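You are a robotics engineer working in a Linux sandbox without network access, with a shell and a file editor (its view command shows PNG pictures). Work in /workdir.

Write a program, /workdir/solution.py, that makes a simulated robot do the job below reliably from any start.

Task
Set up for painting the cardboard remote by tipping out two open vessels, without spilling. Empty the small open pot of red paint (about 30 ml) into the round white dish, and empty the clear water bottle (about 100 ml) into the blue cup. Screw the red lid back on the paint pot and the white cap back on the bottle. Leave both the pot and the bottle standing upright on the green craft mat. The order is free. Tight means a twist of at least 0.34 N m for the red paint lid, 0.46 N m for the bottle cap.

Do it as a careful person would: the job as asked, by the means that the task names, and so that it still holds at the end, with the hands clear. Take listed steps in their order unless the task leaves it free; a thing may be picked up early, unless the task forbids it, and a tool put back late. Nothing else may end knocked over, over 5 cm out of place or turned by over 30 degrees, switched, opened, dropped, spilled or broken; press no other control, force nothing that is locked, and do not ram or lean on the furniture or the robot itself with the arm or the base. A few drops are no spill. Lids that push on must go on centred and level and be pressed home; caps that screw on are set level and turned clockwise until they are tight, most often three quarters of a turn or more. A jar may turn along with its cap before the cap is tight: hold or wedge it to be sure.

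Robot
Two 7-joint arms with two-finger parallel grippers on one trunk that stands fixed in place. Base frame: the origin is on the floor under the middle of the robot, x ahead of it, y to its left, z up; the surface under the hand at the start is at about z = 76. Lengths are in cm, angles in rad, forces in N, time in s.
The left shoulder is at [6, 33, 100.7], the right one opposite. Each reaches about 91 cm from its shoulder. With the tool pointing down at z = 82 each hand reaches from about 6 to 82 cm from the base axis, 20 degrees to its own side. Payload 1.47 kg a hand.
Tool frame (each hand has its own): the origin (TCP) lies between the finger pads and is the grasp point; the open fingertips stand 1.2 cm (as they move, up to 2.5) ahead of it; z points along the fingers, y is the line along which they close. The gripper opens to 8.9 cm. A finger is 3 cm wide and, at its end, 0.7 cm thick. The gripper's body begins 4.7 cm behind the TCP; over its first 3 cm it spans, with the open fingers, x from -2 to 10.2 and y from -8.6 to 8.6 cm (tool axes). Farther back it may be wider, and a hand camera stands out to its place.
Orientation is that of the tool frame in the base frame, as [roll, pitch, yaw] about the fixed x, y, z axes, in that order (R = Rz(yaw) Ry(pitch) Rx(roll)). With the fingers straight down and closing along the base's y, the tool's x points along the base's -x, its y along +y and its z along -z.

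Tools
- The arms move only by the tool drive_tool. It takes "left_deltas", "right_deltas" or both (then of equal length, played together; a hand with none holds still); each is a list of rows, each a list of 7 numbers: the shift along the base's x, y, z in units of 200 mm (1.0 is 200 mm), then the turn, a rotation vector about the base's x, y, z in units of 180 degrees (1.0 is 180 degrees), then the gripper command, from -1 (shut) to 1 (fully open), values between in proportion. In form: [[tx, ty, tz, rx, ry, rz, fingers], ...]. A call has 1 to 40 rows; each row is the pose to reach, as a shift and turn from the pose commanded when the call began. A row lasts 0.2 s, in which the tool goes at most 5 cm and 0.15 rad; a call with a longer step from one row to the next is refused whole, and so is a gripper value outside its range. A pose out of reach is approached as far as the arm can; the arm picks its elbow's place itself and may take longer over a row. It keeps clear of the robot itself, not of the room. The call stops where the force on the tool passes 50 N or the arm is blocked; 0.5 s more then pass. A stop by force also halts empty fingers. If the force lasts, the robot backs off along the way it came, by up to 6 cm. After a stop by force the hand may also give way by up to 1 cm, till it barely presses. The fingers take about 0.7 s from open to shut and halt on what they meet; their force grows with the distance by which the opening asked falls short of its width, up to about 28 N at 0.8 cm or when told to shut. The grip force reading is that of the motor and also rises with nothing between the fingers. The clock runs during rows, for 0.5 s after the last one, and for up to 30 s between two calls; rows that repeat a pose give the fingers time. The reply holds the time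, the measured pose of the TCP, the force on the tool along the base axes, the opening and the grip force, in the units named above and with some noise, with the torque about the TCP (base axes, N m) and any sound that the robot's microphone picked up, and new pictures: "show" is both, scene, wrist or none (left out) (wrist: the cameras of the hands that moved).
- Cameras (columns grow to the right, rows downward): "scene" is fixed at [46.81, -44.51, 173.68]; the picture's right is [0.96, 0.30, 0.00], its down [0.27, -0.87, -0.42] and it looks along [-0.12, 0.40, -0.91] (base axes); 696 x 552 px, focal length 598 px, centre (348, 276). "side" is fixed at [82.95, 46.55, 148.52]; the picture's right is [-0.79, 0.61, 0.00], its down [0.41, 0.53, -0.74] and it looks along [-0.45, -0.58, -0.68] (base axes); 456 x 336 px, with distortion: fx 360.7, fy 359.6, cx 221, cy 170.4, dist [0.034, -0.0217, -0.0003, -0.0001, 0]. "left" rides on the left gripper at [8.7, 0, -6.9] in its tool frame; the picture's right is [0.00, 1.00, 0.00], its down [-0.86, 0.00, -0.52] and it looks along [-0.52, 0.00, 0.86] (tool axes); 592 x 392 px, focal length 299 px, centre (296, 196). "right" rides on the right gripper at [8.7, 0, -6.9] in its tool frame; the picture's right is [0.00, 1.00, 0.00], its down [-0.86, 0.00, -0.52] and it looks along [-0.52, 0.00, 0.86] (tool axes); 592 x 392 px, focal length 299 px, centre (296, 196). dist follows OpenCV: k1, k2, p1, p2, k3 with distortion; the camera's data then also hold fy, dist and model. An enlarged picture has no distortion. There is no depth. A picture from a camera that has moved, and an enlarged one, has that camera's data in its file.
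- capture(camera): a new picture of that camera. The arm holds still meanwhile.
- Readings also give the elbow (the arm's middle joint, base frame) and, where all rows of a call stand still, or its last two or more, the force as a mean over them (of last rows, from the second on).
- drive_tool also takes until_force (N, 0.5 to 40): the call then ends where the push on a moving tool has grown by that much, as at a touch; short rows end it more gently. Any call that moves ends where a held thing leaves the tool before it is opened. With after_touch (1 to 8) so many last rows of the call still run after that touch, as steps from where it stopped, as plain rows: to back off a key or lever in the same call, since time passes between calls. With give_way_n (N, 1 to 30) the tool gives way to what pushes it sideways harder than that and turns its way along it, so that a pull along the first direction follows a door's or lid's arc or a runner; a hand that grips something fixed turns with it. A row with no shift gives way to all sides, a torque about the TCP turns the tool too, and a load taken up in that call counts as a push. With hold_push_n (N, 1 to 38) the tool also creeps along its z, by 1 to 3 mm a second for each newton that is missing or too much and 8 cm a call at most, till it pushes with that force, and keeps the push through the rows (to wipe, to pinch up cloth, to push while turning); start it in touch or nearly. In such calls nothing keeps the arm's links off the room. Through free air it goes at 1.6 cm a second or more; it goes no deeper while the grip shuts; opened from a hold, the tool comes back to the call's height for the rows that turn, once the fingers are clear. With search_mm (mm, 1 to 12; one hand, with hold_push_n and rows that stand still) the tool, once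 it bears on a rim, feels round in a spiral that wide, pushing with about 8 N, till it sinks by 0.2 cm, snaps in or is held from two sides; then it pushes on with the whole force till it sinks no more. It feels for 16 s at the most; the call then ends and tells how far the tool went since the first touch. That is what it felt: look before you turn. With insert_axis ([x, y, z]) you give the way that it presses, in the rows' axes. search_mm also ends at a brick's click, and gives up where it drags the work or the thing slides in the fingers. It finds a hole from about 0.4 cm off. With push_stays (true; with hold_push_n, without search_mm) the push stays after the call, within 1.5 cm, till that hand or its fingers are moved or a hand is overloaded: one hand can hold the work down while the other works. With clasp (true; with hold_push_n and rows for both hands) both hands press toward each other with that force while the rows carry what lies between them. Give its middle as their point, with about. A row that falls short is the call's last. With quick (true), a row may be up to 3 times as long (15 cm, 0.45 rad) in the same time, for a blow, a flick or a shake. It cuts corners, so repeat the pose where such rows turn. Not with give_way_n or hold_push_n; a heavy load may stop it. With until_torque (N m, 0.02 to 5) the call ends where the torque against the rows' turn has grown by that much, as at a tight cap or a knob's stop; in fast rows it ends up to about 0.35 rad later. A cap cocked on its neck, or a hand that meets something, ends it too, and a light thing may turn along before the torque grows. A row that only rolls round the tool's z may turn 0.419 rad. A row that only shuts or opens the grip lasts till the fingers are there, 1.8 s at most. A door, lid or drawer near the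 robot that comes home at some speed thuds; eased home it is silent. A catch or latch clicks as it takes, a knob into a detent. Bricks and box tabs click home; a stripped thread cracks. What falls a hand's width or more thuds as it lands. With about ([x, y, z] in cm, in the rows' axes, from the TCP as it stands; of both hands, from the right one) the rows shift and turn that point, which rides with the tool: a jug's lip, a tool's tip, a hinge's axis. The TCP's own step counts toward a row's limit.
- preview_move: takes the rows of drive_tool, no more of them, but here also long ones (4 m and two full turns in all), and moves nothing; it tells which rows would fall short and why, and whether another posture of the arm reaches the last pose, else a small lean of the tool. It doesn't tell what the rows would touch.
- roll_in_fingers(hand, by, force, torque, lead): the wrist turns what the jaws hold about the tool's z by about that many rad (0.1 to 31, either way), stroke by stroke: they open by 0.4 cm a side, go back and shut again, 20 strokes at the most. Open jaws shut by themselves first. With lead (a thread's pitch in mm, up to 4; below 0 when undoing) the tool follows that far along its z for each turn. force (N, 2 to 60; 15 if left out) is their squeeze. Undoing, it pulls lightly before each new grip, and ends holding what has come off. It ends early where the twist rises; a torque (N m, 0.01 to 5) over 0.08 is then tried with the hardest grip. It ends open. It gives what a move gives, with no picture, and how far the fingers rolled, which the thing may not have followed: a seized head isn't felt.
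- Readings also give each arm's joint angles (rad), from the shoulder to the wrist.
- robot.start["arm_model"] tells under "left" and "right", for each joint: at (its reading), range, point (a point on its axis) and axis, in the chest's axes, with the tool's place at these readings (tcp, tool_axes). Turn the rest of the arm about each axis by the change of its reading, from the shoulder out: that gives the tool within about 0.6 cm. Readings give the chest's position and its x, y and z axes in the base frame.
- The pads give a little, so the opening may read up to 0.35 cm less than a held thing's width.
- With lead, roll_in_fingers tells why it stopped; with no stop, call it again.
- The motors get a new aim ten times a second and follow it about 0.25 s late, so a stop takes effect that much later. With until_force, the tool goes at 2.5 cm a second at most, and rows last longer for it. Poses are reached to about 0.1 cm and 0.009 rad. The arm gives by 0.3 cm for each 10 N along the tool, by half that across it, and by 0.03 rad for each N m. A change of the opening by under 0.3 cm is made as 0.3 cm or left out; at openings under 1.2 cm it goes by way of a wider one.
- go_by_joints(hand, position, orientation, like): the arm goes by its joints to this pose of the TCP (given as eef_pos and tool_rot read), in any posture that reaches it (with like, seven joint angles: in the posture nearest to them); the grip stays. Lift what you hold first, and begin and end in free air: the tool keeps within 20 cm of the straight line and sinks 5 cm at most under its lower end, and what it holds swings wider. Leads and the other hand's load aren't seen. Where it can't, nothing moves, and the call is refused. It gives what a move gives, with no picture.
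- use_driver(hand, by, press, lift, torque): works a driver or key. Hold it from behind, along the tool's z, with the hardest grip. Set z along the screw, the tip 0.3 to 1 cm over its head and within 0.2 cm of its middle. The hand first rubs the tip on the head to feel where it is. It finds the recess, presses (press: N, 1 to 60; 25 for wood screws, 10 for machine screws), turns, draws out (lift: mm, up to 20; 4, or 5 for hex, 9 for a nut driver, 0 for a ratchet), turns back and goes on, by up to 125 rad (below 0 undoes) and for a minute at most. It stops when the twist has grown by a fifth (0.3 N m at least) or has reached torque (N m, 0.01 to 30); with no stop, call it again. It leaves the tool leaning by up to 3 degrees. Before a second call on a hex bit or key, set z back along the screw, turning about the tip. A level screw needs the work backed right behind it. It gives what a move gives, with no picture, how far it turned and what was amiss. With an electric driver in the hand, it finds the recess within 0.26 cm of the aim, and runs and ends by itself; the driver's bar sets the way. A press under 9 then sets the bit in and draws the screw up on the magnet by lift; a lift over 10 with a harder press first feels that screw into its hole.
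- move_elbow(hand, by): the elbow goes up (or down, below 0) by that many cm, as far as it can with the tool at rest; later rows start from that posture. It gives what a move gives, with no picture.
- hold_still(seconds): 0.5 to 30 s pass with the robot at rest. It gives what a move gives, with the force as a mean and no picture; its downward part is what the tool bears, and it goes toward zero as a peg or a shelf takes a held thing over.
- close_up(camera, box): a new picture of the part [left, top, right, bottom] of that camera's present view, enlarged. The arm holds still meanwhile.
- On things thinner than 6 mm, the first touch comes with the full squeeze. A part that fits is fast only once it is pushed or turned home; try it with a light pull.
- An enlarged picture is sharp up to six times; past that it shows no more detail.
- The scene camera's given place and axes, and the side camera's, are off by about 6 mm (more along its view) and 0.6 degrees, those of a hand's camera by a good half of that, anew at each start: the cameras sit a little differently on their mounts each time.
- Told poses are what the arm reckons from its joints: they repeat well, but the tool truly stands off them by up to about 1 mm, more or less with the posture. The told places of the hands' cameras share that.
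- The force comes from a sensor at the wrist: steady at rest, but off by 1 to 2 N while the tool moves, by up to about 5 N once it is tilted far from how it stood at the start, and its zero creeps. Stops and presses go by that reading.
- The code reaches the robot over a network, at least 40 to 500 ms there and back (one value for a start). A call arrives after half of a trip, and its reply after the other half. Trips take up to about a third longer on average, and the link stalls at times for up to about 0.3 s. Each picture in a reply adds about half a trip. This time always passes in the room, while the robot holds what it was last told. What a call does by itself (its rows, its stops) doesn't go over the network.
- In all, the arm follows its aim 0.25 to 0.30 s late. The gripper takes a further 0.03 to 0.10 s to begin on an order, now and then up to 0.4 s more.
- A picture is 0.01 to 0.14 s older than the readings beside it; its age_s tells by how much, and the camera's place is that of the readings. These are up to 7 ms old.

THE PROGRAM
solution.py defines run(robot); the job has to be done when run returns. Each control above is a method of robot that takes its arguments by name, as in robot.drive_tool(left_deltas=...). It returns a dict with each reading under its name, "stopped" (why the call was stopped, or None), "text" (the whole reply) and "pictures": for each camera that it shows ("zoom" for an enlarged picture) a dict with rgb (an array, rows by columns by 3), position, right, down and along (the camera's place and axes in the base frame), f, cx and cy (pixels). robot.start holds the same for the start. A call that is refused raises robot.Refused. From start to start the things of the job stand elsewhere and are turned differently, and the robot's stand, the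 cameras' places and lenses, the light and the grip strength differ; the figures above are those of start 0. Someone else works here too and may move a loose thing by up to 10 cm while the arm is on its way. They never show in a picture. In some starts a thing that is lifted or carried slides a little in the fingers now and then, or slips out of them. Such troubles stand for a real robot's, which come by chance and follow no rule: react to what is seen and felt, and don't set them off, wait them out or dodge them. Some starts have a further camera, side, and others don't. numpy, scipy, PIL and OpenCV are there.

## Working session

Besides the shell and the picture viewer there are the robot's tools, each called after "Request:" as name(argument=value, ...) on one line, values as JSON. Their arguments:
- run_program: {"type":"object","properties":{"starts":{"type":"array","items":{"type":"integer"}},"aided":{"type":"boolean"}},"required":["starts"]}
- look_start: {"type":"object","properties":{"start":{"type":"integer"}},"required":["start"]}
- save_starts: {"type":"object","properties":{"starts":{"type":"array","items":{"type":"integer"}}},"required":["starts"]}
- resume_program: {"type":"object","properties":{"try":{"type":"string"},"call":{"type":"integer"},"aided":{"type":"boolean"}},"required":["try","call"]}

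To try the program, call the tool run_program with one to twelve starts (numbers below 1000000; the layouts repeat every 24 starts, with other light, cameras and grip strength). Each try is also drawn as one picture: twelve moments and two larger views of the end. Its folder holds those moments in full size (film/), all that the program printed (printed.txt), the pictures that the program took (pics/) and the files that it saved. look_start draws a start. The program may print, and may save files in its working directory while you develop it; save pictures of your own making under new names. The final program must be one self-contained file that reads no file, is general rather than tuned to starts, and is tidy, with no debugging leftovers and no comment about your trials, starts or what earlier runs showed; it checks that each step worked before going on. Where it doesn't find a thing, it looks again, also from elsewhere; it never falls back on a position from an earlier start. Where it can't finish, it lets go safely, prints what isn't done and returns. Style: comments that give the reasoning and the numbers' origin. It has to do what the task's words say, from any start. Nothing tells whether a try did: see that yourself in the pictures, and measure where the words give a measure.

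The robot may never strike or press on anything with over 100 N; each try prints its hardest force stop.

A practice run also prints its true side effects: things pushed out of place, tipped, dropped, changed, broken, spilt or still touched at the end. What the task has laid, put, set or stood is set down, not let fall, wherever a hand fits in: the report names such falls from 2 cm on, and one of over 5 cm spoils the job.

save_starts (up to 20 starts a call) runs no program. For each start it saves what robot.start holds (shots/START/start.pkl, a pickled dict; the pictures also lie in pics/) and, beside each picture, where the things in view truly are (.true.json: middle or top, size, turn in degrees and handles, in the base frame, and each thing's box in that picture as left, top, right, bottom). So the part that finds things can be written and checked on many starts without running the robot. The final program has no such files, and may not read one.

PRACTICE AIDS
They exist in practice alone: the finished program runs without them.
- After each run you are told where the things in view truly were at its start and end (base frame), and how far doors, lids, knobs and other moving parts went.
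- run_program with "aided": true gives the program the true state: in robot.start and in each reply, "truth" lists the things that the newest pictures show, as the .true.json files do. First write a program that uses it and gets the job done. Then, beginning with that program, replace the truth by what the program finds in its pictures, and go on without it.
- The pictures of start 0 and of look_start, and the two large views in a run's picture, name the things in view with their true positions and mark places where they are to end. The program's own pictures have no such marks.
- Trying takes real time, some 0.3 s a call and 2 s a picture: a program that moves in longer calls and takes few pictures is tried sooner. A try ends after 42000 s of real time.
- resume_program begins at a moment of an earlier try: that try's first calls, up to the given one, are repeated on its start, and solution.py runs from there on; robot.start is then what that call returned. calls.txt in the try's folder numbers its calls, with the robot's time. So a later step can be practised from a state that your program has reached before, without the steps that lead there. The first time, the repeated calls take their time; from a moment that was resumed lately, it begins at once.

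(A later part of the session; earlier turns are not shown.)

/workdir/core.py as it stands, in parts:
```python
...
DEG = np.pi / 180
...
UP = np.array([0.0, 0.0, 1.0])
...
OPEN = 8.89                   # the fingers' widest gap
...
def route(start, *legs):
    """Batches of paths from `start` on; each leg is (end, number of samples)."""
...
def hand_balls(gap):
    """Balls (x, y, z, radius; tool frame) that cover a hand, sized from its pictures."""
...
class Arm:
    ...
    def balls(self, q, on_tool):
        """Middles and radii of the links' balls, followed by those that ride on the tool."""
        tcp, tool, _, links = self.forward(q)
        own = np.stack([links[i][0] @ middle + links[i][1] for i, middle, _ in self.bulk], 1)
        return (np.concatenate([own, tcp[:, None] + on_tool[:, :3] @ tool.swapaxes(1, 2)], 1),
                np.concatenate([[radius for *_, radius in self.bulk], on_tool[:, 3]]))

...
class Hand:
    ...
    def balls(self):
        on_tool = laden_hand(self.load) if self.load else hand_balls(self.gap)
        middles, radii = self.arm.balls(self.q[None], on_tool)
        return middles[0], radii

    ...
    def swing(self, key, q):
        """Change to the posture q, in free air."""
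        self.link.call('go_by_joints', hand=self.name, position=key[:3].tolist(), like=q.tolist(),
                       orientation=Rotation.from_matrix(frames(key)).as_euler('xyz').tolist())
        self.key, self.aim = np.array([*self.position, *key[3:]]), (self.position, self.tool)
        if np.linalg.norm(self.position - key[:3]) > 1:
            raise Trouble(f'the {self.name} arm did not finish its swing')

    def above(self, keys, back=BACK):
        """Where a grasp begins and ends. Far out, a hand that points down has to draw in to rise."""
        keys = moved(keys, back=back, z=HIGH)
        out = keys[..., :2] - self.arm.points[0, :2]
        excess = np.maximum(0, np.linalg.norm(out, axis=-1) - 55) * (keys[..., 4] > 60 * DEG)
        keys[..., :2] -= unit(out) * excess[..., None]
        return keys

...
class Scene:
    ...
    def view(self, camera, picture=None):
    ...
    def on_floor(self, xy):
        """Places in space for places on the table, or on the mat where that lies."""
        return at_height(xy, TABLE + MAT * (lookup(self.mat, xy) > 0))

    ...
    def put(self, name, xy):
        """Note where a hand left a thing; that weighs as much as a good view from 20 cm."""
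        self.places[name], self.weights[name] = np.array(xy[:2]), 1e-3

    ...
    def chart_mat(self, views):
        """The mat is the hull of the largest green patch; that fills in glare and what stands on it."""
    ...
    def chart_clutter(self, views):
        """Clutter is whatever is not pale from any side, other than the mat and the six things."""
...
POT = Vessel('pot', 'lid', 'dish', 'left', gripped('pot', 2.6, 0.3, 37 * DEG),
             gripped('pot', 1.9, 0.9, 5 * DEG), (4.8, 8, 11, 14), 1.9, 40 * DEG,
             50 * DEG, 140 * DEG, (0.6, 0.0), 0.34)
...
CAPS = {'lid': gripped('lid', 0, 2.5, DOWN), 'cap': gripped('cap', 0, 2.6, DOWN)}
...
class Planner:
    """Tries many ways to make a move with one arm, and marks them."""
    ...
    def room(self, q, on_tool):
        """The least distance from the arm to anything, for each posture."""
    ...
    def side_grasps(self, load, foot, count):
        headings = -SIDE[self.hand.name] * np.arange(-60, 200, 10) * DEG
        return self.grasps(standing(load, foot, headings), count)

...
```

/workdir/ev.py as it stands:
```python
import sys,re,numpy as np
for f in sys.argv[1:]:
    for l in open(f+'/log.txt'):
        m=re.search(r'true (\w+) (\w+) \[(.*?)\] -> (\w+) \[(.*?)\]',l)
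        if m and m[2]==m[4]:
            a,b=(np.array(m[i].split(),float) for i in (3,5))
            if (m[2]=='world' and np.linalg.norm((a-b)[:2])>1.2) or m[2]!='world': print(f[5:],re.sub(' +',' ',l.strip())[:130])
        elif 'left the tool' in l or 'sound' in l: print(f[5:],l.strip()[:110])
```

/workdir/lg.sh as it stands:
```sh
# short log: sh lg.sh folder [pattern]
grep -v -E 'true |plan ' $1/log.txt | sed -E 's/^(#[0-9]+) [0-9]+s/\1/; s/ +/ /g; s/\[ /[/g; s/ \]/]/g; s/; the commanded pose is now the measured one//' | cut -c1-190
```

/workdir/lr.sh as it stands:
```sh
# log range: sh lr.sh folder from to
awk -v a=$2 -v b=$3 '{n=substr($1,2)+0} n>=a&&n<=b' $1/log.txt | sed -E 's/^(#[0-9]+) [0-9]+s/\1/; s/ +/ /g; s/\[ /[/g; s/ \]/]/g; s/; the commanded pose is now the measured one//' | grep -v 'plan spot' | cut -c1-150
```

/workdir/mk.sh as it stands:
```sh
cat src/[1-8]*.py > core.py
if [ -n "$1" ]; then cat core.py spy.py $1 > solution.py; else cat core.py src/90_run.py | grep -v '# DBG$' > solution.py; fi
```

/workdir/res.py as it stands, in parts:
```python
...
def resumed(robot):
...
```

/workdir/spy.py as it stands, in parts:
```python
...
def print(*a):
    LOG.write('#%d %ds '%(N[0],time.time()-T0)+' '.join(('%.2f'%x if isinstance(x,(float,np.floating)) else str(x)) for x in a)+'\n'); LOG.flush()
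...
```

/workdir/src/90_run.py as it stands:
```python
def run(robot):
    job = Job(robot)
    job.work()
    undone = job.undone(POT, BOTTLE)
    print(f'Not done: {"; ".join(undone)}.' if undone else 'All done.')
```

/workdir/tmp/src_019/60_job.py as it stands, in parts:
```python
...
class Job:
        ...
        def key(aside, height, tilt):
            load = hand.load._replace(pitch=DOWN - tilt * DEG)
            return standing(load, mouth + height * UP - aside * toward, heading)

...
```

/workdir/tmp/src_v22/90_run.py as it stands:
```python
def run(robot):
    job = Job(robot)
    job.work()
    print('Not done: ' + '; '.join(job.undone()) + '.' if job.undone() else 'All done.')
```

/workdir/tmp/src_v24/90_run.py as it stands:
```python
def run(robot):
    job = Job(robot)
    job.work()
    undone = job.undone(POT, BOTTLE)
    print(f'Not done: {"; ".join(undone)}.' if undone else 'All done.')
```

Request:
run_program(starts=[8,11,46,47,48,49,50,51,52,53,54,55], aided=true)

```text
start 8: the program ran to its end; ended at 731 s after 309 calls; force stops 0; side effects: red paint tipped; water bottle tipped; red paint is still touched; picture: runs/026_start8/film.png
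truly, at the start (base frame, cm): red paint pot middle [47.7, 16.3, 78.7], turned -152.0 degrees; mixing dish middle [38.0, -7.8, 77.5], turned -139.0 degrees; green craft mat top [63.3, -4.7, 76.3], turned -93.0 degrees; water bottle middle [27.6, -41.5, 84.4], turned 79.0 degrees; brush water cup middle [27.3, -24.1, 80.3], turned 109.0 degrees; green craft mat middle [63.3, -4.7, 76.1], turned -94.0 degrees; red paint lid middle [31.5, 11.7, 76.6], turned -93.0 degrees; card offcut middle [58.5, 16.9, 76.5], turned 37.0 degrees; bottle cap middle [52.7, -29.3, 76.8], turned -93.0 degrees; card offcut middle [62.6, 16.4, 76.5], turned -23.0 degrees; open glue tube middle [52.2, -54.7, 76.3], turned 156.0 degrees; card offcut middle [57.6, 21.1, 76.5], turned -68.0 degrees; scrap tray middle [61.9, 18.9, 77.5], turned -93.0 degrees; card offcut middle [60.7, 20.1, 76.5], turned -113.0 degrees; cover panel middle [57.6, -49.5, 76.1], turned -71.0 degrees; remote shell middle [60.2, -49.2, 77.7], turned -71.0 degrees
truly, at the end (base frame, cm): red paint pot middle [63.5, 4.3, 110.0], turned -139.0 degrees; mixing dish middle [38.0, -7.8, 77.5], turned -139.0 degrees; green craft mat top [63.3, -4.7, 76.3], turned -93.0 degrees; water bottle middle [44.6, -17.1, 79.2], turned 69.0 degrees; brush water cup middle [27.3, -24.1, 80.3], turned 109.0 degrees; card offcut middle [62.6, 16.4, 76.5], turned -23.0 degrees; green craft mat middle [63.3, -4.7, 76.1], turned -94.0 degrees; card offcut middle [65.7, 18.2, 76.5], turned 122.0 degrees; card offcut middle [58.5, 16.9, 76.5], turned 37.0 degrees; scrap tray middle [61.9, 18.9, 77.5], turned -93.0 degrees; pencil middle [77.6, 0.6, 76.4], turned -91.0 degrees; card offcut middle [60.7, 20.1, 76.5], turned -113.0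 degrees; card offcut middle [64.2, 21.2, 76.5], turned 7.0 degrees; sanding block middle [76.4, 19.2, 77.5], turned -88.0 degrees; card offcut middle [57.6, 21.1, 76.5], turned -68.0 degrees; ruler middle [80.9, -3.5, 76.1], turned -94.0 degrees

start 11: the program ran to its end; ended at 908 s after 393 calls; force stops 0; side effects: water bottle tipped; picture: runs/026_start11/film.png
truly, at the start (base frame, cm): red paint pot middle [40.6, 19.4, 78.7], turned 0.0 degrees; mixing dish middle [43.3, 0.3, 77.5], turned 6.0 degrees; green craft mat top [61.6, -7.9, 76.3], turned -96.0 degrees; water bottle middle [39.5, -51.4, 84.4], turned 10.0 degrees; brush water cup middle [26.8, -11.7, 80.3], turned 20.0 degrees; bottle cap middle [49.7, -31.8, 76.8], turned -96.0 degrees; remote shell middle [56.0, -52.1, 77.7], turned -74.0 degrees; card offcut middle [57.9, 14.0, 76.5], turned 34.0 degrees; cover panel middle [53.5, -52.3, 76.1], turned -75.0 degrees; red paint lid middle [30.7, 10.3, 76.6], turned -96.0 degrees; open glue tube middle [47.7, -57.2, 76.3], turned 153.0 degrees; card offcut middle [57.2, 18.2, 76.5], turned -71.0 degrees; scrap tray middle [61.4, 15.8, 77.5], turned -96.0 degrees; card offcut middle [62.0, 13.3, 76.5], turned -26.0 degrees; card offcut middle [60.3, 17.1, 76.5], turned -116.0 degrees; card offcut middle [63.8, 17.9, 76.5], turned 4.0 degrees
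truly, at the end (base frame, cm): red paint pot middle [55.9, 3.9, 79.0], turned 50.0 degrees; mixing dish middle [43.3, 0.3, 77.5], turned 6.0 degrees; green craft mat top [61.6, -7.9, 76.3], turned -96.0 degrees; water bottle middle [47.3, -12.4, 79.2], turned -15.0 degrees; brush water cup middle [26.8, -11.7, 80.3], turned 20.0 degrees; bottle cap middle [49.7, -31.8, 76.8], turned -96.0 degrees
truly, parts that move: desk fan vanes turns from 0 (shut) to 180 (open) degrees: 0 at the start, 0 to 0 on the way, 0 at the end; glue timer dial turns from 0 (shut) to 355 (open) degrees: 0 at the start, 0 to 0 on the way, 0 at the end; desk fan speed dial turns from 0 (shut) to 120 (open) degrees: 0 at the start, 0 to 0 on the way, 0 at the end

start 46: the program ran to its end; ended at 522 s after 251 calls; force stops 0; side effects: none; picture: runs/026_start46/film.png
truly, at the start (base frame, cm): red paint pot middle [36.0, 26.2, 78.7], turned 121.0 degrees; mixing dish middle [38.9, 9.1, 77.5], turned 120.0 degrees; green craft mat top [61.9, -0.4, 76.3], turned -89.0 degrees; water bottle middle [45.7, -42.9, 84.4], turned 157.0 degrees; brush water cup middle [36.1, -13.3, 80.3], turned 32.0 degrees; red paint lid middle [29.2, 14.1, 76.6], turned -89.0 degrees; card offcut middle [55.8, 20.9, 76.5], turned 41.0 degrees; bottle cap middle [52.8, -25.5, 76.8], turned -89.0 degrees; green craft mat middle [61.9, -0.4, 76.1], turned -91.0 degrees; card offcut middle [54.6, 25.0, 76.5], turned -64.0 degrees; card offcut middle [59.9, 20.7, 76.5], turned -19.0 degrees; scrap tray middle [59.1, 23.1, 77.5], turned -89.0 degrees; card offcut middle [57.8, 24.2, 76.5], turned -109.0 degrees
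truly, at the end (base frame, cm): red paint pot middle [54.7, 7.5, 79.0], turned 85.0 degrees; mixing dish middle [38.9, 9.1, 77.5], turned 120.0 degrees; green craft mat top [61.9, -0.4, 76.3], turned -89.0 degrees; water bottle middle [55.7, -10.1, 84.7], turned 73.0 degrees; brush water cup middle [36.1, -13.3, 80.3], turned 32.0 degrees; bottle cap middle [55.7, -10.1, 92.7], turned 140.0 degrees; card offcut middle [54.6, 25.0, 76.5], turned -64.0 degrees; card offcut middle [55.8, 20.9, 76.5], turned 41.0 degrees; card offcut middle [57.8, 24.2, 76.5], turned -109.0 degrees; scrap tray middle [59.1, 23.1, 77.5], turned -89.0 degrees; red paint lid middle [54.7, 7.5, 81.5], turned 124.0 degrees
truly, parts that move: glue timer dial turns from 0 (shut) to 355 (open) degrees: 0 at the start, 0 to 0 on the way, 0 at the end

start 47: the program ran to its end; ended at 469 s after 249 calls; force stops 0; side effects: none; picture: runs/026_start47/film.png
truly, at the start (base frame, cm): red paint pot middle [29.5, 24.8, 78.7], turned 41.0 degrees; mixing dish middle [45.4, 16.8, 77.5], turned -82.0 degrees; green craft mat top [62.8, 2.8, 76.3], turned -87.0 degrees; water bottle middle [34.0, -9.2, 84.4], turned 1.0 degrees; brush water cup middle [32.7, -19.5, 80.3], turned 23.0 degrees; card offcut middle [55.9, 23.8, 76.5], turned 43.0 degrees; card offcut middle [54.5, 27.9, 76.5], turned -62.0 degrees; scrap tray middle [59.0, 26.1, 77.5], turned -87.0 degrees; card offcut middle [57.8, 27.2, 76.5], turned -107.0 degrees; card offcut middle [60.0, 23.7, 76.5], turned -17.0 degrees; card offcut middle [61.1, 28.6, 76.5], turned 13.0 degrees; card offcut middle [62.9, 25.8, 76.5], turned 128.0 degrees; red paint lid middle [29.5, 16.0, 76.6], turned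 -87.0 degrees; bottle cap middle [54.6, -22.7, 76.8], turned -87.0 degrees; sanding block middle [73.5, 27.9, 77.5], turned -82.0 degrees; green craft mat middle [62.8, 2.8, 76.1], turned -88.0 degrees
truly, at the end (base frame, cm): red paint pot middle [56.0, 5.6, 79.0], turned -41.0 degrees; mixing dish middle [45.4, 16.8, 77.5], turned -82.0 degrees; green craft mat top [62.8, 2.8, 76.3], turned -87.0 degrees; water bottle middle [60.3, -7.7, 84.7], turned -69.0 degrees; brush water cup middle [32.7, -19.5, 80.3], turned 23.0 degrees; bottle cap middle [60.3, -7.7, 92.7], turned 131.0 degrees; card offcut middle [54.5, 27.9, 76.5], turned -62.0 degrees; card offcut middle [55.9, 23.8, 76.5], turned 43.0 degrees; card offcut middle [57.8, 27.2, 76.5], turned -107.0 degrees; scrap tray middle [59.0, 26.1, 77.5], turned -87.0 degrees; card offcut middle [61.1, 28.6, 76.5], turned 13.0 degrees; card offcut middle [60.0, 23.7, 76.5], turned -17.0 degrees

start 48: the program ran to its end; ended at 459 s after 251 calls; force stops 0; side effects: none; picture: runs/026_start48/film.png
truly, at the start (base frame, cm): red paint pot middle [53.4, 16.5, 78.7], turned -116.0 degrees; mixing dish middle [35.5, -10.9, 77.5], turned -93.0 degrees; green craft mat top [69.7, 2.9, 76.3], turned -92.0 degrees; water bottle middle [35.8, -36.9, 84.4], turned -85.0 degrees; brush water cup middle [51.5, -6.5, 80.3], turned -141.0 degrees; red paint lid middle [37.6, 18.8, 76.6], turned -92.0 degrees; card offcut middle [64.4, 24.5, 76.5], turned 38.0 degrees
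truly, at the end (base frame, cm): red paint pot middle [62.5, 8.3, 79.0], turned -173.0 degrees; mixing dish middle [35.5, -10.9, 77.5], turned -93.0 degrees; green craft mat top [69.7, 2.9, 76.3], turned -92.0 degrees; water bottle middle [67.1, -7.0, 84.7], turned -169.0 degrees; brush water cup middle [51.5, -6.5, 80.3], turned -141.0 degrees; bottle cap middle [67.1, -7.0, 92.7], turned 122.0 degrees

start 49: the program ran to its end; ended at 618 s after 306 calls; force stops 0; side effects: none; picture: runs/026_start49/film.png
truly, at the start (base frame, cm): red paint pot middle [50.7, -3.0, 78.7], turned -67.0 degrees; mixing dish middle [49.7, 27.8, 77.5], turned 11.0 degrees; green craft mat top [70.3, 0.2, 76.3], turned -93.0 degrees; water bottle middle [42.4, -26.3, 84.4], turned -148.0 degrees; brush water cup middle [35.1, 5.0, 80.3], turned -88.0 degrees; bottle cap middle [59.7, -24.3, 76.8], turned -93.0 degrees; red paint lid middle [38.6, 16.7, 76.6], turned -93.0 degrees; cover panel middle [64.6, -44.6, 76.1], turned -71.0 degrees; remote shell middle [67.1, -44.2, 77.7], turned -71.0 degrees; open glue tube middle [59.1, -49.8, 76.3], turned 156.0 degrees
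truly, at the end (base frame, cm): red paint pot middle [63.2, 5.0, 79.0], turned -96.0 degrees; mixing dish middle [49.7, 27.8, 77.5], turned 11.0 degrees; green craft mat top [70.4, 0.2, 76.3], turned -93.0 degrees; water bottle middle [63.0, -9.6, 84.7], turned 100.0 degrees; brush water cup middle [35.1, 5.0, 80.3], turned -88.0 degrees; bottle cap middle [63.0, -9.6, 92.7], turned 10.0 degrees

start 50: the program crashed; ended at 309 s after 146 calls; force stops 0; side effects: red paint/cap is still touched; picture: runs/026_start50/film.png
truly, at the start (base frame, cm): red paint pot middle [32.7, 28.3, 78.7], turned -124.0 degrees; mixing dish middle [41.5, -3.1, 77.5], turned 92.0 degrees; green craft mat top [69.9, 6.5, 76.3], turned -84.0 degrees; water bottle middle [45.8, -28.2, 84.4], turned 165.0 degrees; brush water cup middle [47.7, -13.9, 80.3], turned -44.0 degrees; red paint lid middle [36.1, 18.2, 76.6], turned -84.0 degrees; bottle cap middle [63.0, -19.3, 76.8], turned -84.0 degrees; card offcut middle [62.0, 27.2, 76.5], turned 46.0 degrees
truly, at the end (base frame, cm): red paint pot middle [62.6, 12.8, 79.0], turned -151.0 degrees; mixing dish middle [41.5, -3.1, 77.5], turned 92.0 degrees; green craft mat top [69.9, 6.5, 76.3], turned -84.0 degrees; water bottle middle [45.8, -28.2, 84.4], turned 165.0 degrees; brush water cup middle [47.7, -13.9, 80.3], turned -44.0 degrees; red paint lid middle [62.6, 12.8, 81.5], turned 68.0 degrees; green craft mat middle [69.9, 6.5, 76.1], turned -86.0 degrees; card offcut middle [62.0, 27.2, 76.5], turned 46.0 degrees; card offcut middle [66.1, 27.4, 76.5], turned -14.0 degrees; scrap tray middle [65.1, 29.7, 77.5], turned -84.0 degrees; card offcut middle [68.9, 29.6, 76.5], turned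 131.0 degrees; card offcut middle [63.8, 30.7, 76.5], turned -104.0 degrees; card offcut middle [60.5, 31.2, 76.5], turned -59.0 degrees; card offcut middle [67.0, 32.3, 76.5], turned 16.0 degrees; pencil middle [83.3, 13.9, 76.4], turned -82.0 degrees; ruler middle [87.2, 10.3, 76.1], turned -85.0 degrees
Traceback (most recent call last):
  File "solution.py", line 1611, in run
    job.work(); print('undone',job.undone(POT,BOTTLE),{k:int(v) for k,v in TM.items()},'cpu',int(time.process_time()))
    ~~~~~~~~^^
  File "solution.py", line 1174, in work
    self.finish(vessel)
    ~~~~~~~~~~~^^^^^^^^
  File "solution.py", line 1206, in finish
    self.take_from_above(top, CAPS[vessel.cap], vessel.name, cap_height(vessel))
    ~~~~~~~~~~~~~~~~~~~~^^^^^^^^^^^^^^^^^^^^^^^^^^^^^^^^^^^^^^^^^^^^^^^^^^^^^^^^
  File "solution.py", line 1399, in take_from_above
    return self.note_grip(hand)
           ~~~~~~~~~~~~~~^^^^^^
  File "solution.py", line 1239, in note_grip
    offsets, fit = self.scene.sight_load(hand, hand.load.foot)
                   ~~~~~~~~~~~~~~~~~~~~~^^^^^^^^^^^^^^^^^^^^^^
  File "solution.py", line 703, in sight_load
    shape = HELD[name] if self.shapes[name] is SHAPES[name] else self.shapes[name]
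                          ~~~~~~~~~~~^^^^^^
KeyError: 'lid'

start 51: the program crashed; ended at 293 s after 144 calls; force stops 0; side effects: red paint/cap is still touched; picture: runs/026_start51/film.png
truly, at the start (base frame, cm): red paint pot middle [40.0, 40.6, 78.7], turned -138.0 degrees; mixing dish middle [42.5, 28.5, 77.5], turned 17.0 degrees; green craft mat top [65.5, 7.9, 76.3], turned -79.0 degrees; water bottle middle [51.7, -18.8, 84.4], turned 78.0 degrees; brush water cup middle [38.6, -8.3, 80.3], turned 41.0 degrees; red paint lid middle [34.1, 25.5, 76.6], turned -84.0 degrees; bottle cap middle [60.9, -12.0, 76.8], turned -84.0 degrees
truly, at the end (base frame, cm): red paint pot middle [56.7, 17.9, 79.0], turned 131.0 degrees; mixing dish middle [42.5, 28.5, 77.5], turned 17.0 degrees; green craft mat top [65.5, 7.9, 76.3], turned -79.0 degrees; water bottle middle [51.7, -18.8, 84.4], turned 78.0 degrees; brush water cup middle [38.6, -8.3, 80.3], turned 41.0 degrees; red paint lid middle [56.7, 17.9, 81.5], turned 48.0 degrees; green craft mat middle [65.5, 7.9, 76.1], turned -80.0 degrees; card offcut middle [60.1, 34.5, 76.5], turned 46.0 degrees; card offcut middle [64.2, 34.6, 76.5], turned -14.0 degrees; scrap tray middle [63.1, 36.9, 77.5], turned -84.0 degrees; card offcut middle [58.6, 38.5, 76.5], turned -59.0 degrees; card offcut middle [61.8, 38.0, 76.5], turned -104.0 degrees; card offcut middle [67.0, 36.8, 76.5], turned 131.0 degrees; card offcut middle [65.1, 39.5, 76.5], turned 16.0 degrees; pencil middle [81.3, 21.1, 76.4], turned -82.0 degrees; eraser middle [82.3, 5.6, 76.6], turned -76.0 degrees
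Traceback (most recent call last):
  File "solution.py", line 1611, in run
    job.work(); print('undone',job.undone(POT,BOTTLE),{k:int(v) for k,v in TM.items()},'cpu',int(time.process_time()))
    ~~~~~~~~^^
  File "solution.py", line 1174, in work
    self.finish(vessel)
    ~~~~~~~~~~~^^^^^^^^
  File "solution.py", line 1206, in finish
    self.take_from_above(top, CAPS[vessel.cap], vessel.name, cap_height(vessel))
    ~~~~~~~~~~~~~~~~~~~~^^^^^^^^^^^^^^^^^^^^^^^^^^^^^^^^^^^^^^^^^^^^^^^^^^^^^^^^
  File "solution.py", line 1399, in take_from_above
    return self.note_grip(hand)
           ~~~~~~~~~~~~~~^^^^^^
  File "solution.py", line 1239, in note_grip
    offsets, fit = self.scene.sight_load(hand, hand.load.foot)
                   ~~~~~~~~~~~~~~~~~~~~~^^^^^^^^^^^^^^^^^^^^^^
  File "solution.py", line 703, in sight_load
    shape = HELD[name] if self.shapes[name] is SHAPES[name] else self.shapes[name]
                          ~~~~~~~~~~~^^^^^^
KeyError: 'lid'

start 52: the program ran to its end; ended at 461 s after 252 calls; force stops 0; side effects: none; picture: runs/026_start52/film.png
truly, at the start (base frame, cm): red paint pot middle [42.8, 33.0, 78.7], turned 30.0 degrees; mixing dish middle [43.8, 3.3, 77.5], turned -138.0 degrees; green craft mat top [65.1, 3.4, 76.3], turned 95.0 degrees; water bottle middle [58.3, -33.8, 84.4], turned 104.0 degrees; brush water cup middle [39.3, -19.0, 80.3], turned 158.0 degrees; red paint lid middle [36.7, 18.6, 76.6], turned -86.0 degrees
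truly, at the end (base frame, cm): red paint pot middle [57.2, 14.1, 79.0], turned -42.0 degrees; mixing dish middle [43.8, 3.3, 77.5], turned -138.0 degrees; green craft mat top [65.2, 3.4, 76.3], turned 95.0 degrees; water bottle middle [59.4, -5.3, 84.7], turned 18.0 degrees; brush water cup middle [39.3, -19.0, 80.3], turned 158.0 degrees; bottle cap middle [59.4, -5.3, 92.7], turned 127.0 degrees; red paint lid middle [57.2, 14.1, 81.5], turned 52.0 degrees; card offcut middle [61.5, 30.9, 76.5], turned -61.0 degrees

start 53: the program ran to its end; ended at 476 s after 254 calls; force stops 0; side effects: none; picture: runs/026_start53/film.png
truly, at the start (base frame, cm): red paint pot middle [42.5, 31.4, 78.7], turned -60.0 degrees; mixing dish middle [49.3, 19.1, 77.5], turned -26.0 degrees; green craft mat top [68.9, 11.1, 76.3], turned -84.0 degrees; water bottle middle [45.2, -35.5, 84.4], turned 158.0 degrees; brush water cup middle [44.8, 3.5, 80.3], turned 133.0 degrees; red paint lid middle [34.9, 22.4, 76.6], turned -84.0 degrees
truly, at the end (base frame, cm): red paint pot middle [61.5, 18.8, 79.0], turned -135.0 degrees; mixing dish middle [49.3, 19.1, 77.5], turned -26.0 degrees; green craft mat top [68.9, 11.1, 76.3], turned -84.0 degrees; water bottle middle [63.7, 1.3, 84.7], turned 67.0 degrees; brush water cup middle [44.8, 3.5, 80.3], turned 133.0 degrees; red paint lid middle [61.5, 18.8, 81.5], turned 33.0 degrees; card offcut middle [59.2, 35.7, 76.5], turned -59.0 degrees; card offcut middle [60.8, 31.7, 76.5], turned 46.0 degrees

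start 54: the program ran to its end; ended at 479 s after 251 calls; force stops 0; side effects: none; picture: runs/026_start54/film.png
truly, at the start (base frame, cm): red paint pot middle [29.5, 6.1, 78.7], turned -166.0 degrees; mixing dish middle [40.6, 7.1, 77.5], turned -1.0 degrees; green craft mat top [62.2, -1.9, 76.3], turned -96.0 degrees; water bottle middle [39.6, -38.7, 84.4], turned -154.0 degrees; brush water cup middle [25.5, -19.5, 80.3], turned -23.0 degrees; red paint lid middle [31.3, 16.1, 76.6], turned -96.0 degrees; green craft mat middle [62.2, -1.9, 76.1], turned -97.0 degrees; bottle cap middle [50.3, -25.9, 76.8], turned -96.0 degrees
truly, at the end (base frame, cm): red paint pot middle [56.8, 9.2, 79.0], turned 107.0 degrees; mixing dish middle [40.6, 7.1, 77.5], turned -1.0 degrees; green craft mat top [62.2, -1.9, 76.3], turned -96.0 degrees; water bottle middle [55.0, -12.1, 84.7], turned 165.0 degrees; brush water cup middle [25.5, -19.5, 80.3], turned -23.0 degrees; bottle cap middle [55.0, -12.1, 92.7], turned 153.0 degrees; card offcut middle [57.8, 24.1, 76.5], turned -71.0 degrees; remote shell middle [56.7, -46.1, 77.7], turned -74.0 degrees; red paint lid middle [56.8, 9.2, 81.5], turned 31.0 degrees; cover panel middle [54.1, -46.4, 76.1], turned -74.0 degrees; open glue tube middle [48.4, -51.3, 76.3], turned 153.0 degrees

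start 55: the program ran to its end; ended at 604 s after 295 calls; force stops 0; side effects: none; picture: runs/026_start55/film.png
truly, at the start (base frame, cm): red paint pot middle [33.7, 30.4, 78.7], turned 51.0 degrees; mixing dish middle [43.8, 16.1, 77.5], turned 6.0 degrees; green craft mat top [63.3, -0.3, 76.3], turned -95.0 degrees; water bottle middle [40.5, -44.4, 84.4], turned 163.0 degrees; brush water cup middle [42.7, -17.1, 80.3], turned -162.0 degrees; red paint lid middle [32.1, 17.3, 76.6], turned -95.0 degrees; card offcut middle [59.2, 21.5, 76.5], turned 35.0 degrees; card offcut middle [58.5, 25.7, 76.5], turned -70.0 degrees; scrap tray middle [62.7, 23.3, 77.5], turned -95.0 degrees; card offcut middle [63.3, 20.9, 76.5], turned -25.0 degrees; card offcut middle [61.6, 24.6, 76.5], turned -115.0 degrees; bottle cap middle [51.8, -24.4, 76.8], turned -95.0 degrees; green craft mat middle [63.3, -0.3, 76.1], turned -96.0 degrees
truly, at the end (base frame, cm): red paint pot middle [57.3, 8.8, 79.0], turned 25.0 degrees; mixing dish middle [43.8, 16.1, 77.5], turned 6.0 degrees; green craft mat top [63.3, -0.3, 76.3], turned -95.0 degrees; water bottle middle [55.8, -8.9, 84.7], turned 114.0 degrees; brush water cup middle [42.7, -17.1, 80.3], turned -162.0 degrees; bottle cap middle [55.8, -8.9, 92.7], turned 95.0 degrees; card offcut middle [58.5, 25.6, 76.5], turned -69.0 degrees; remote shell middle [58.5, -44.6, 77.7], turned -73.0 degrees; open glue tube middle [50.3, -49.9, 76.3], turned 154.0 degrees; red paint lid middle [57.3, 8.8, 81.5], turned 32.0 degrees; cover panel middle [55.9, -44.8, 76.1], turned -74.0 degrees
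truly, parts that move: glue timer dial turns from 0 (shut) to 355 (open) degrees: 0 at the start, 0 to 0 on the way, 0 at the end
```

```bash
cd /workdir; for s in 46 47 48 49 50 51 52 53 54 55 8 11; do echo == $s; sh lg.sh runs/026_start$s | grep -v -E 'in hand|depth|twists|wanted|sight|snug|lighter|red |survey|mode|undone \[\]' | cut -c1-160 | head -n 22; done; python ev.py runs/026_start[45]? | cut -c1-140 | head -30
```

```text
== 46
== 47
== 48
== 49
#208 SLID
#208 Looking again: the cap has slid in the right hand.
== 50
#109 Looking again: it found no way there; nothing moved.
== 51
#107 Looking again: it found no way there; nothing moved.
== 52
== 53
== 54
== 55
#170 Looking again: there is no room on the mat to close the bottle.
== 8
#66 Looking again: TEST DROP.
#68 SHORT [0.68 1.1 -0.29 0.41 0.02 2.07 -0.55] [56.62 3.44 94.72] [53.48 5.27 112. -1.05 2.06 0.] [-0.2 -0.3 -0.3] ['left hand out of reach, approached as far 
#101 lying pot 1.18 [58.4 4.] 288.00
#101 stand up right 0.94 0.00
#107 lying pot 1.09 [58. 4.4] 298.00
#111 STOP stopped in row 8 (right hand): the held thing left the tool
#111 Looking again: the pot slipped out of the right hand.
#114 SHORT [0.17 0.96 0.05 0.36 0.62 1.94 1.48] [63.59 -6.42 108.78] [63.67 -6.36 112. 2.06 0.93 -3.14] [0.3 -0.8 0.1] ['right hand out of reach, approached as 
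#147 lying pot 0.87 [61.6 -1.2] 72.00
#147 Looking again: it found no way there; nothing moved.
#179 lying pot 0.90 [61.6 -1.6] 336.00
#224 Looking again: TEST DROP.
#260 lying pot 0.85 [61.6 -1.6] 336.00
#260 lying bottle 0.77 [84. 48.4] 276.00
#260 stand up right -9.12 30.00
#260 Looking again: the fallen pot is out of reach.
#292 lying pot 0.86 [61.6 -1.2] 72.00
#292 lying bottle 0.78 [83.6 48.4] 276.00
#292 stand up left 0.79 0.00
#298 lying pot 0.81 [62. -0.] 66.00
#302 SHORT [0.22 1. -0.24 0.3 0.88 1.95 1.53] [64.44 5.72 109.18] [64.48 5.57 112. -1.99 0.93 -3.14] [-1.2 -0.7 1.5] ['left hand out of reach, approached as far
#302 Looking again: the left hand did not reach its goal.
== 11
#66 Looking again: TEST DROP.
#68 SHORT [0.74 0.97 -0.31 0.37 -0.07 2.2 -0.74] [53.79 3.81 104.46] [52.91 4.3 112. -1.22 2.06 -0.] [-0.2 -0.3 0.1] ['left hand out of reach, approached as far
#101 lying pot 1.18 [56. 2.8] 276.00
#101 stand up right 0.94 0.00
#107 lying pot 1.26 [55.8 3.8] 280.00
#225 Looking again: TEST DROP.
#255 Looking again: the left hand shut to 0.0 cm, not on the bottle.
#285 Looking again: the left hand shut to 0.0 cm, not on the bottle.
#315 Looking again: the left hand shut to 0.0 cm, not on the bottle.
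#345 Looking again: the left hand shut to 0.0 cm, not on the bottle.
#375 Looking again: the left hand shut to 0.0 cm, not on the bottle.
#393 undone ['the bottle is not closed tight', 'the bottle is not upright on the mat'] {'drive_tool': 2706, 'go_by_joints': 359, 'capture': 314, 'hold_still': 1
026_start46 #46 484s true pot left [0.16 0.05 0.43] -> left [-0.15 0.05 0.34] tilt 62 yaw 175.00
026_start46 #51 1310s true pot left [-0.15 0.05 0.34] -> left [0.21 0.08 0.15] tilt 32 yaw 117.00
026_start46 #97 1593s true lid left [-0.1 0.09 1.89] -> left [-0.03 -0.19 1.81] tilt 1 yaw 102.00
026_start46 #147 2044s true bottle right [ 0.36 -0.15 0.71] -> right [0.2 0.09 0.73] tilt 1 yaw -102.00
026_start46 #170 2438s true bottle right [0.2 0.09 0.73] -> right [ 0.29 -0.37 0.71] tilt 1 yaw 159.00
026_start46 #203 2563s true cap right [-0.09 -0.15 1.82] -> right [0.01 0.16 1.79] tilt 1 yaw 126.00
026_start46 #209 2618s true cap right [0.01 0.16 1.79] -> right [-0.24 0.08 1.84] tilt 1 yaw -142.00
026_start46 #228 2727s true bottle left [1.41 0.14 0.65] -> left [1.35 0.05 0.42] tilt 0 yaw 75.00
026_start48 #171 2295s true bottle right [0.31 0.08 0.51] -> right [ 0.14 -0.08 0.38] tilt 0 yaw -89.00
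026_start52 #62 1332s true pot left [0.2 0.08 0.44] -> left [-0.2 0.09 0.09] tilt 4 yaw 35.00
026_start52 #173 2308s true bottle right [0.53 0. 1.29] -> right [ 0.52 -0.04 0.9 ] tilt 1 yaw 99.00
026_start53 #62 1357s true pot left [-0.31 0.04 -0.23] -> left [-0.81 -0.03 -0.83] tilt 2 yaw -35.00
026_start53 #209 2480s true cap right [-0.17 -0.1 1.82] -> right [-0.07 0.12 1.71] tilt 0 yaw 113.00
```

```bash
cd /workdir && sh lr.sh runs/026_start50 100 116; sed -n '104,113p' runs/026_start50/calls.txt | tr '\n' ';'; echo; sed -n '104,110p' runs/026_start51/calls.txt | tr '\n' ';'; echo; grep 'plan spot' runs/026_start5[015]/log.txt | cut -c10-100; grep -h 'plan pour' runs/026_start55/log.txt; sed -n 1,39p fake.py | cut -c1-220
```

```text
#100 depth 0.55
#101 true pot world [62.5 12.7 79.] -> world [62.6 12.4 79.] tilt 0 yaw -101.00
#102 true pot world [62.6 12.4 79.] -> world [62.7 12.8 79.] tilt 0 yaw -151.00
#105 snug 0.83 turned 320.00
#106 true lid left [0.06 -0.04 1.84] -> world [62.6 12.9 81.5] tilt 0 yaw 68.00
#108 true lid world [62.6 12.9 81.5] -> left [0.02 -0.01 1.72] tilt 0 yaw 68.00
#109 true pot world [62.7 12.8 79.] -> world [62.5 12.8 83.9] tilt 0 yaw -150.00
#109 Looking again: it found no way there; nothing moved.
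#110 true pot world [62.5 12.8 83.9] -> world [62.5 12.8 83.1] tilt 0 yaw -151.00
#111 true pot world [62.5 12.8 83.1] -> world [62.6 12.9 79.] tilt 0 yaw -150.00
#112 true lid left [0.02 -0.01 1.72] -> world [62.6 12.9 81.5] tilt 0 yaw 68.00
104 219.2 s drive_tool;105 220.2 s drive_tool;106 221.7 s drive_tool;107 229.1 s drive_tool;108 230.9 s drive_tool;109 232.5 s drive_tool;110 233.9 s drive_tool;111 239.4 s drive_tool;112 240.6 s drive_tool;113 243.2 s drive_tool;
104 207.5 s drive_tool;105 214.8 s drive_tool;106 216.7 s drive_tool;107 218.3 s drive_tool;108 219.4 s drive_tool;109 224.5 s drive_tool;110 225.6 s drive_tool;
start50/log.txt:#61 1352s plan spot [62.4 16.8] 1.00 0.48 0.48
start50/log.txt:#61 1353s plan spot [66.4 17.6] 1.00 0.29 0.29
start50/log.txt:#61 1354s plan spot [62.4 12.8] 1.00 0.97 0.83
start50/log.txt:#61 1355s plan spot [64.8 13.6] 1.00 0.97 0.81
start51/log.txt:#61 1308s plan spot [56.8 17.6] 1.00 0.91 0.83
start51/log.txt:#61 1308s plan spot [60.  17.6] 1.00 0.90 0.83
start55/log.txt:#61 1299s plan spot [57.6 11.2] 1.00 0.72 0.72
start55/log.txt:#61 1299s plan spot [60.8 11.2] 1.00 0.48 0.48
start55/log.txt:#61 1299s plan spot [57.6  8. ] 1.00 0.88 0.87
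start55/log.txt:#170 2293s plan spot [56.  -9.6] 1.00 -0.34 -0.34
start55/log.txt:#170 2293s plan spot [ 61.6 -10.4] 1.00 -0.31 -0.31
start55/log.txt:#170 2293s plan spot [ 67.2 -11.2] 0.99 -0.36 -0.36
start55/log.txt:#170 2294s plan spot [57.6 -4.8] 1.00 -0.41 -0.41
start55/log.txt:#170 2294s plan spot [63.2 -5.6] 1.00 -0.46 -0.46
start55/log.txt:#170 2295s plan spot [56.8  0.8] 1.00 -0.49 -0.49
start55/log.txt:#170 2295s plan spot [61.6 -0.8] 1.00 -0.54 -0.54
start55/log.txt:#170 2296s plan spot [57.6  6.4] 0.98 -0.55 -0.55
start55/log.txt:#214 2526s plan spot [56.  -9.6] 1.00 0.88 0.88
#18 91s plan pour 0.96 heads -110.00 -130.00
#35 149s plan pour 0.99 heads -110.00 -130.00
#130 1728s plan pour 0.92 heads 60.00 160.00
#147 1778s plan pour 0.94 heads 60.00 160.00
import core; from core import *
import pickle,sys,time,json
np.set_printoptions(precision=2,suppress=True,linewidth=220)
LAY=json.load(open('layouts.json'))
class Fake:
    class Refused(Exception): pass
    def __init__(s,n):
        s.start=pickle.load(open(f'shots/{n}/start.pkl','rb')); s.now=dict(s.start); s.A={h:Arm(s.start,h) for h in SIDE}; s.t=0
        for h in SIDE: s.set(h,np.array(s.start[h+'_joint angles']))
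        s.start=dict(s.now)
    def set(s,h,q):
        p,R,_,_=s.A[h].forward(q[None]); s.now.update({h+'_joint angles':q,h+'_eef_pos':p[0],h+'_tool_rot':Rotation.from_matrix(R[0]).as_euler('xyz'),'stopped':None})
    def ik(s,h,q,p,R,n):
        A=s.A[h]
        for _ in range(n):
            pp,RR,J,_=A.forward(q[None]); J=J[0]; e=np.r_[(p-pp[0])/20,Rotation.from_matrix(R@RR[0].T).as_rotvec()]
            if np.linalg.norm(e)<1e-4: break
            q=np.clip(q+J.T@np.linalg.solve(J@J.T+1e-3*np.eye(6),e),A.low,A.high)
        return q
    def drive_tool(s,**k):
        h='left' if 'left_deltas' in k else 'right'; rows=np.array(k[h+'_deltas']); q=s.now[h+'_joint angles']; p,R,_,_=s.A[h].forward(q[None])
        d=np.diff(np.vstack([np.zeros(7),rows]),axis=0)
        if np.linalg.norm(d[:,:3],axis=1).max()>.25: raise s.Refused('step')
        stop=k.get('until_force')==4
        for r in rows[:-4] if stop else rows: q=s.ik(h,q,p[0]+r[:3]*20,Rotation.from_rotvec(r[3:6]*np.pi).as_matrix()@R[0],6)
        s.set(h,q); s.t+=.2*len(rows)+.7; s.now['stopped']='as was asked' if stop else None; s.now[h+'_torque']=[0,0,1e3]
        if rows[-1,6]>-1: s.now[h+'_finger_gap']=(rows[-1,6]+1)/2*OPEN
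        return dict(s.now)
    def go_by_joints(s,hand,position,orientation,like):
        s.set(hand,s.ik(hand,np.array(like),np.array(position),Rotation.from_euler('xyz',orientation).as_matrix(),20)); s.t+=3; return dict(s.now)
    def hold_still(s,seconds): s.t+=seconds; return dict(s.now)
def setup(n,rng=None):
    W={k:np.array(v) for k,v in LAY[str(n)].items()}; out=[]
    if rng is not None:
        names=['pot','bottle','cup','dish','lid','cap']; k=rng.choice(names)
        for _ in range(100):
            a=rng.uniform(0,6.3); p=W[k]+rng.uniform(5,10)*np.array([np.cos(a),np.sin(a)])
            if p[0]>min(W[o][0] for o in names)-2 and all(np.linalg.norm(p-W[o])>SHAPES[o].radius+SHAPES[k].radius+2.5 for o in names if o!=k) and not(p[0]>W['mat'][0]-14): W[k]=p; out.append('%s->%s'%(k,p.round())); bre
    def init(s,link,hands):
```

```bash
cd /workdir && cat res.py | cut -c1-240
```

```text
AM={"left": {"at": [1.57237, -0.74264, -0.85067, 2.03837, -0.53285, 1.63555, -2.30453], "range": [[-3.05433, 3.05433], [-2.02458, 2.05949], [-3.05433, 3.05433], [-0.05236, 3.15905], [-3.05433, 3.05433], [-1.65806, 3.10669], [-3.05433, 3.054
def resumed(robot):
    sp=Spy(robot); st=dict(robot.start); st.setdefault('arm_model',AM)
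    if 'left_eef_pos' not in st or 'chest axes' not in st: st={**st,**sp.hold_still(seconds=0.5)}
    st['pictures']={c:sp.capture(camera=c)['pictures'][c] for c in ('scene','left','right')}
    sp.start=st; job=Job(sp)
    for h in job.hands.values():
        if h.reading('grasp_force')>10: h.order=-1.0
    return job
```

```bash
cd /workdir && cat > r1.py <<'E'
import pickle
def truth_scene(job):
    sc=job.scene; T=job.link.robot.T
    V=[sc.view(c) for c in sc.white]; sc.chart_mat(V)
    for k in sc.shapes:
        if k in T: sc.put(k,T[k]['centre'])
    sc.chart_clutter(V)
def run(robot):
    job=resumed(robot); sc=job.scene; top,holder=job.hands['left'],job.hands['right']; holder.key=holder.home.copy()
    top.load=CAPS['lid']; truth_scene(job); del sc.shapes['lid']; sc.places.pop('lid',0)
    print('top',top.key,top.q,'holder',holder.q)
    planner=Planner(holder,sc,'pot','lid'); core=np.array([b for b in hand_balls(5) if b[3]>2.2]); m,r=top.arm.balls(top.q[None],core); planner.other=m[0],r
    for re in planner.side_grasps(POT.hold,sc.on_floor(top.key[:2])+4.8*UP,10):
        k=holder.above(re.key); full=Planner(holder,sc,'pot','lid'); qs=route(holder.q,(re.q_above,10))[0]
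        try: holder.swing(k,re.q_above); ok='ok'; q=holder.q; holder.swing(holder.home,holder.q_home)
        except Exception as e: ok=str(e); q=0
        print(re.mark,k[:3],k[3]/DEG,re.q_above,'room',full.room(qs,hand_balls(OPEN))[4:].round(1),ok[:30],np.abs(q-re.q_above).max())
E
cat res.py r1.py > tmp/r.py; sh mk.sh tmp/r.py
```

```text
(no output)
```

Request:
resume_program(try="026_start51", call=107, aided=true)

```text
start 51: the program ran to its end; ended at 232 s after 17 calls; force stops 0; side effects: red paint/cap is still touched; picture: runs/027_start51/film.png
truly, at the start (base frame, cm): red paint pot middle [40.0, 40.6, 78.7], turned -138.0 degrees; mixing dish middle [42.5, 28.5, 77.5], turned 17.0 degrees; green craft mat top [65.5, 7.9, 76.3], turned -79.0 degrees; water bottle middle [51.7, -18.8, 84.4], turned 78.0 degrees; brush water cup middle [38.6, -8.3, 80.3], turned 41.0 degrees; red paint lid middle [34.1, 25.5, 76.6], turned -84.0 degrees; bottle cap middle [60.9, -12.0, 76.8], turned -84.0 degrees
truly, at the end (base frame, cm): red paint pot middle [56.6, 17.9, 83.8], turned 130.0 degrees; mixing dish middle [42.5, 28.5, 77.5], turned 17.0 degrees; green craft mat top [65.5, 7.9, 76.3], turned -79.0 degrees; water bottle middle [51.7, -18.8, 84.4], turned 78.0 degrees; brush water cup middle [38.6, -8.3, 80.3], turned 41.0 degrees; red paint lid middle [56.6, 17.9, 86.3], turned 48.0 degrees; green craft mat middle [65.5, 7.9, 76.1], turned -80.0 degrees; card offcut middle [60.1, 34.5, 76.5], turned 46.0 degrees; card offcut middle [64.2, 34.6, 76.5], turned -14.0 degrees; scrap tray middle [63.1, 36.9, 77.5], turned -84.0 degrees; card offcut middle [58.6, 38.5, 76.5], turned -59.0 degrees; card offcut middle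 [61.8, 38.0, 76.5], turned -104.0 degrees; card offcut middle [67.0, 36.8, 76.5], turned 131.0 degrees; card offcut middle [65.1, 39.5, 76.5], turned 16.0 degrees; pencil middle [81.3, 21.1, 76.4], turned -82.0 degrees; eraser middle [82.3, 5.6, 76.6], turned -76.0 degrees
```

```bash
cd /workdir && sh lr.sh runs/027_start51 0 99; grep -v true runs/027_start51/log.txt | sed -E 's/.*room//' | cut -c1-100
```

```text
#6 top [56.62 17.9 88.37 1.04 1.57 0.] [-0.07 0.3 0.39 1.94 -0.14 0.93 1.44] holder [-0.13 -0.43 -0.35 2.13 0.78 1.69 -1.85]
#6 0.34 [47.22 12.47 112.] 30.00 [0.44 -0.06 0.46 2.14 -2.36 0.54 2.5] room [15.3 16.1 18.3 14.4 6.7 1.4] it found no way there; nothing 2.50
#6 0.07 [46.42 14.19 112.] 20.00 [0.62 0.01 0.42 2.1 -2.04 0.79 2.26] room [11.5 11. 13.4 13.9 5.6 0.3] it found no way there; nothing 2.26
#6 0.21 [47.22 12.47 112.] 30.00 [-0.77 -0.81 1.46 1.97 -3.05 0.14 -2.42] room [21.5 15.3 10.6 8. 6.8 1.4] it found no way there; nothing 3.05
#6 -0.10 [45.93 19.79 112.] -10.00 [1.2 0.47 0.12 1.53 -1.58 1.47 1.99] room [8. 7.9 9.5 5.3 0.1 -0.4] it found no way there; nothing 1.99
#6 -0.12 [45.93 16.01 112.] 10.00 [0.77 0.13 0.41 1.99 -1.85 1.06 2.14] room [8.9 8.3 10.4 12.1 3.9 -0.5] it found no way there; nothing 2.14
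#6 -0.15 [45.76 17.9 112.] 0.00 [-0.85 -1.19 1.48 1.9 -0.26 0.39 1.47] room [19.8 13.9 8.6 5.2 4.5 -0.6] it found no way there; nothing 1.90
#6 0.04 [46.42 14.19 112.] 20.00 [-0.85 -1.01 1.37 1.87 -2.25 -0.09 -3.05] room [20.5 13.5 7.9 5.4 6.1 0.3] it found no way there; nothing 3.05
#6 -0.16 [62.05 8.5 112.] 120.00 [0.47 1.41 -1.72 0.46 -3.05 2.09 -1.38] room [23. 22.1 20.9 19.6 17.2 7.4] it found no way there; nothing 3.05
#8 -0.16 [48.3 10.92 112.] 40.00 [-0.54 -0.3 1.3 2.1 -3.05 0.35 -2.92] room [23.4 23.5 22.6 16. 7.8 2.6] ok 0.02
#8 -0.10 [45.93 19.79 112.] -10.00 [0.99 0.5 0.4 1.53 -1.68 1.56 1.99] room [9.8 10.2 8.9 4.3 -0.7 -0.4] it found no way there; nothing 1.99
#6 2009s top [56.62 17.9  88.37  1.04  1.57  0.  ] [-0.07  0.3   0.39  1.94 -0.14  0.93  1.44] holde
 [15.3 16.1 18.3 14.4  6.7  1.4] it found no way there; nothing 2.50
 [11.5 11.  13.4 13.9  5.6  0.3] it found no way there; nothing 2.26
 [21.5 15.3 10.6  8.   6.8  1.4] it found no way there; nothing 3.05
 [ 8.   7.9  9.5  5.3  0.1 -0.4] it found no way there; nothing 1.99
 [ 8.9  8.3 10.4 12.1  3.9 -0.5] it found no way there; nothing 2.14
 [19.8 13.9  8.6  5.2  4.5 -0.6] it found no way there; nothing 1.90
 [20.5 13.5  7.9  5.4  6.1  0.3] it found no way there; nothing 3.05
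 [23.  22.1 20.9 19.6 17.2  7.4] it found no way there; nothing 3.05
 [23.4 23.5 22.6 16.   7.8  2.6] ok 0.02
 [ 9.8 10.2  8.9  4.3 -0.7 -0.4] it found no way there; nothing 1.99
```

```bash
cd /workdir && cat > r2.py <<'E'
import pickle
def run(robot):
    pickle.dump({k:v for k,v in robot.start.items() if k!='pictures'},open('state.pkl','wb'))
    print(robot.start['right_joint angles'],robot.start['right_eef_pos'],robot.start['right_tool_rot'])
E
sh mk.sh r2.py; sh lr.sh runs/026_start55 146 178 | cut -c1-120
```

```text
#147 plan pour 0.94 heads 60.00 160.00
#149 in hand bottle [-0.02 0. -0.16] 0.67 0.61
#153 wanted cup 1.17 2.26 1.17
#165 lighter 1.33
#166 in hand bottle [-0.01 0.08 -0.08] 0.62 0.62
#170 Looking again: there is no room on the mat to close the bottle.
```

Request:
resume_program(try="026_start55", call=165, aided=true)

```text
start 55: the program ran to its end; ended at 351 s after 0 calls; force stops 0; side effects: water bottle is still touched; picture: runs/028_start55/film.png
truly, at the start (base frame, cm): red paint pot middle [33.7, 30.4, 78.7], turned 51.0 degrees; mixing dish middle [43.8, 16.1, 77.5], turned 6.0 degrees; green craft mat top [63.3, -0.3, 76.3], turned -95.0 degrees; water bottle middle [40.5, -44.4, 84.4], turned 163.0 degrees; brush water cup middle [42.7, -17.1, 80.3], turned -162.0 degrees; red paint lid middle [32.1, 17.3, 76.6], turned -95.0 degrees; card offcut middle [59.2, 21.5, 76.5], turned 35.0 degrees; card offcut middle [58.5, 25.7, 76.5], turned -70.0 degrees; scrap tray middle [62.7, 23.3, 77.5], turned -95.0 degrees; card offcut middle [63.3, 20.9, 76.5], turned -25.0 degrees; card offcut middle [61.6, 24.6, 76.5], turned -115.0 degrees; bottle cap middle [51.8, -24.4, 76.8], turned -95.0 degrees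; green craft mat middle [63.3, -0.3, 76.1], turned -96.0 degrees
truly, at the end (base frame, cm): red paint pot middle [57.3, 8.8, 79.0], turned 25.0 degrees; mixing dish middle [43.8, 16.1, 77.5], turned 6.0 degrees; green craft mat top [63.3, -0.3, 76.3], turned -95.0 degrees; water bottle middle [41.0, -28.8, 87.3], turned -96.0 degrees; brush water cup middle [42.7, -17.1, 80.3], turned -162.0 degrees; bottle cap middle [51.8, -24.4, 76.8], turned -95.0 degrees; cover panel middle [55.9, -44.8, 76.1], turned -74.0 degrees; remote shell middle [58.5, -44.6, 77.7], turned -73.0 degrees; open glue tube middle [50.3, -49.9, 76.3], turned 154.0 degrees; long side strip middle [67.3, -44.2, 76.1], turned -94.0 degrees; green craft mat middle [63.3, -0.3, 76.1], turned -96.0 degrees; white-faced panel middle [25.6, -62.5, 76.1], turned -95.0 degrees; key dish middle [80.1, -27.8, 76.6], turned -95.0 degrees; eraser middle [76.0, -10.9, 76.6], turned -87.0 degrees; arrow pad middle [80.9, -30.8, 76.5], turned 171.0 degrees; white paint marker middle [81.3, -38.8, 76.6], turned -92.0 degrees
```

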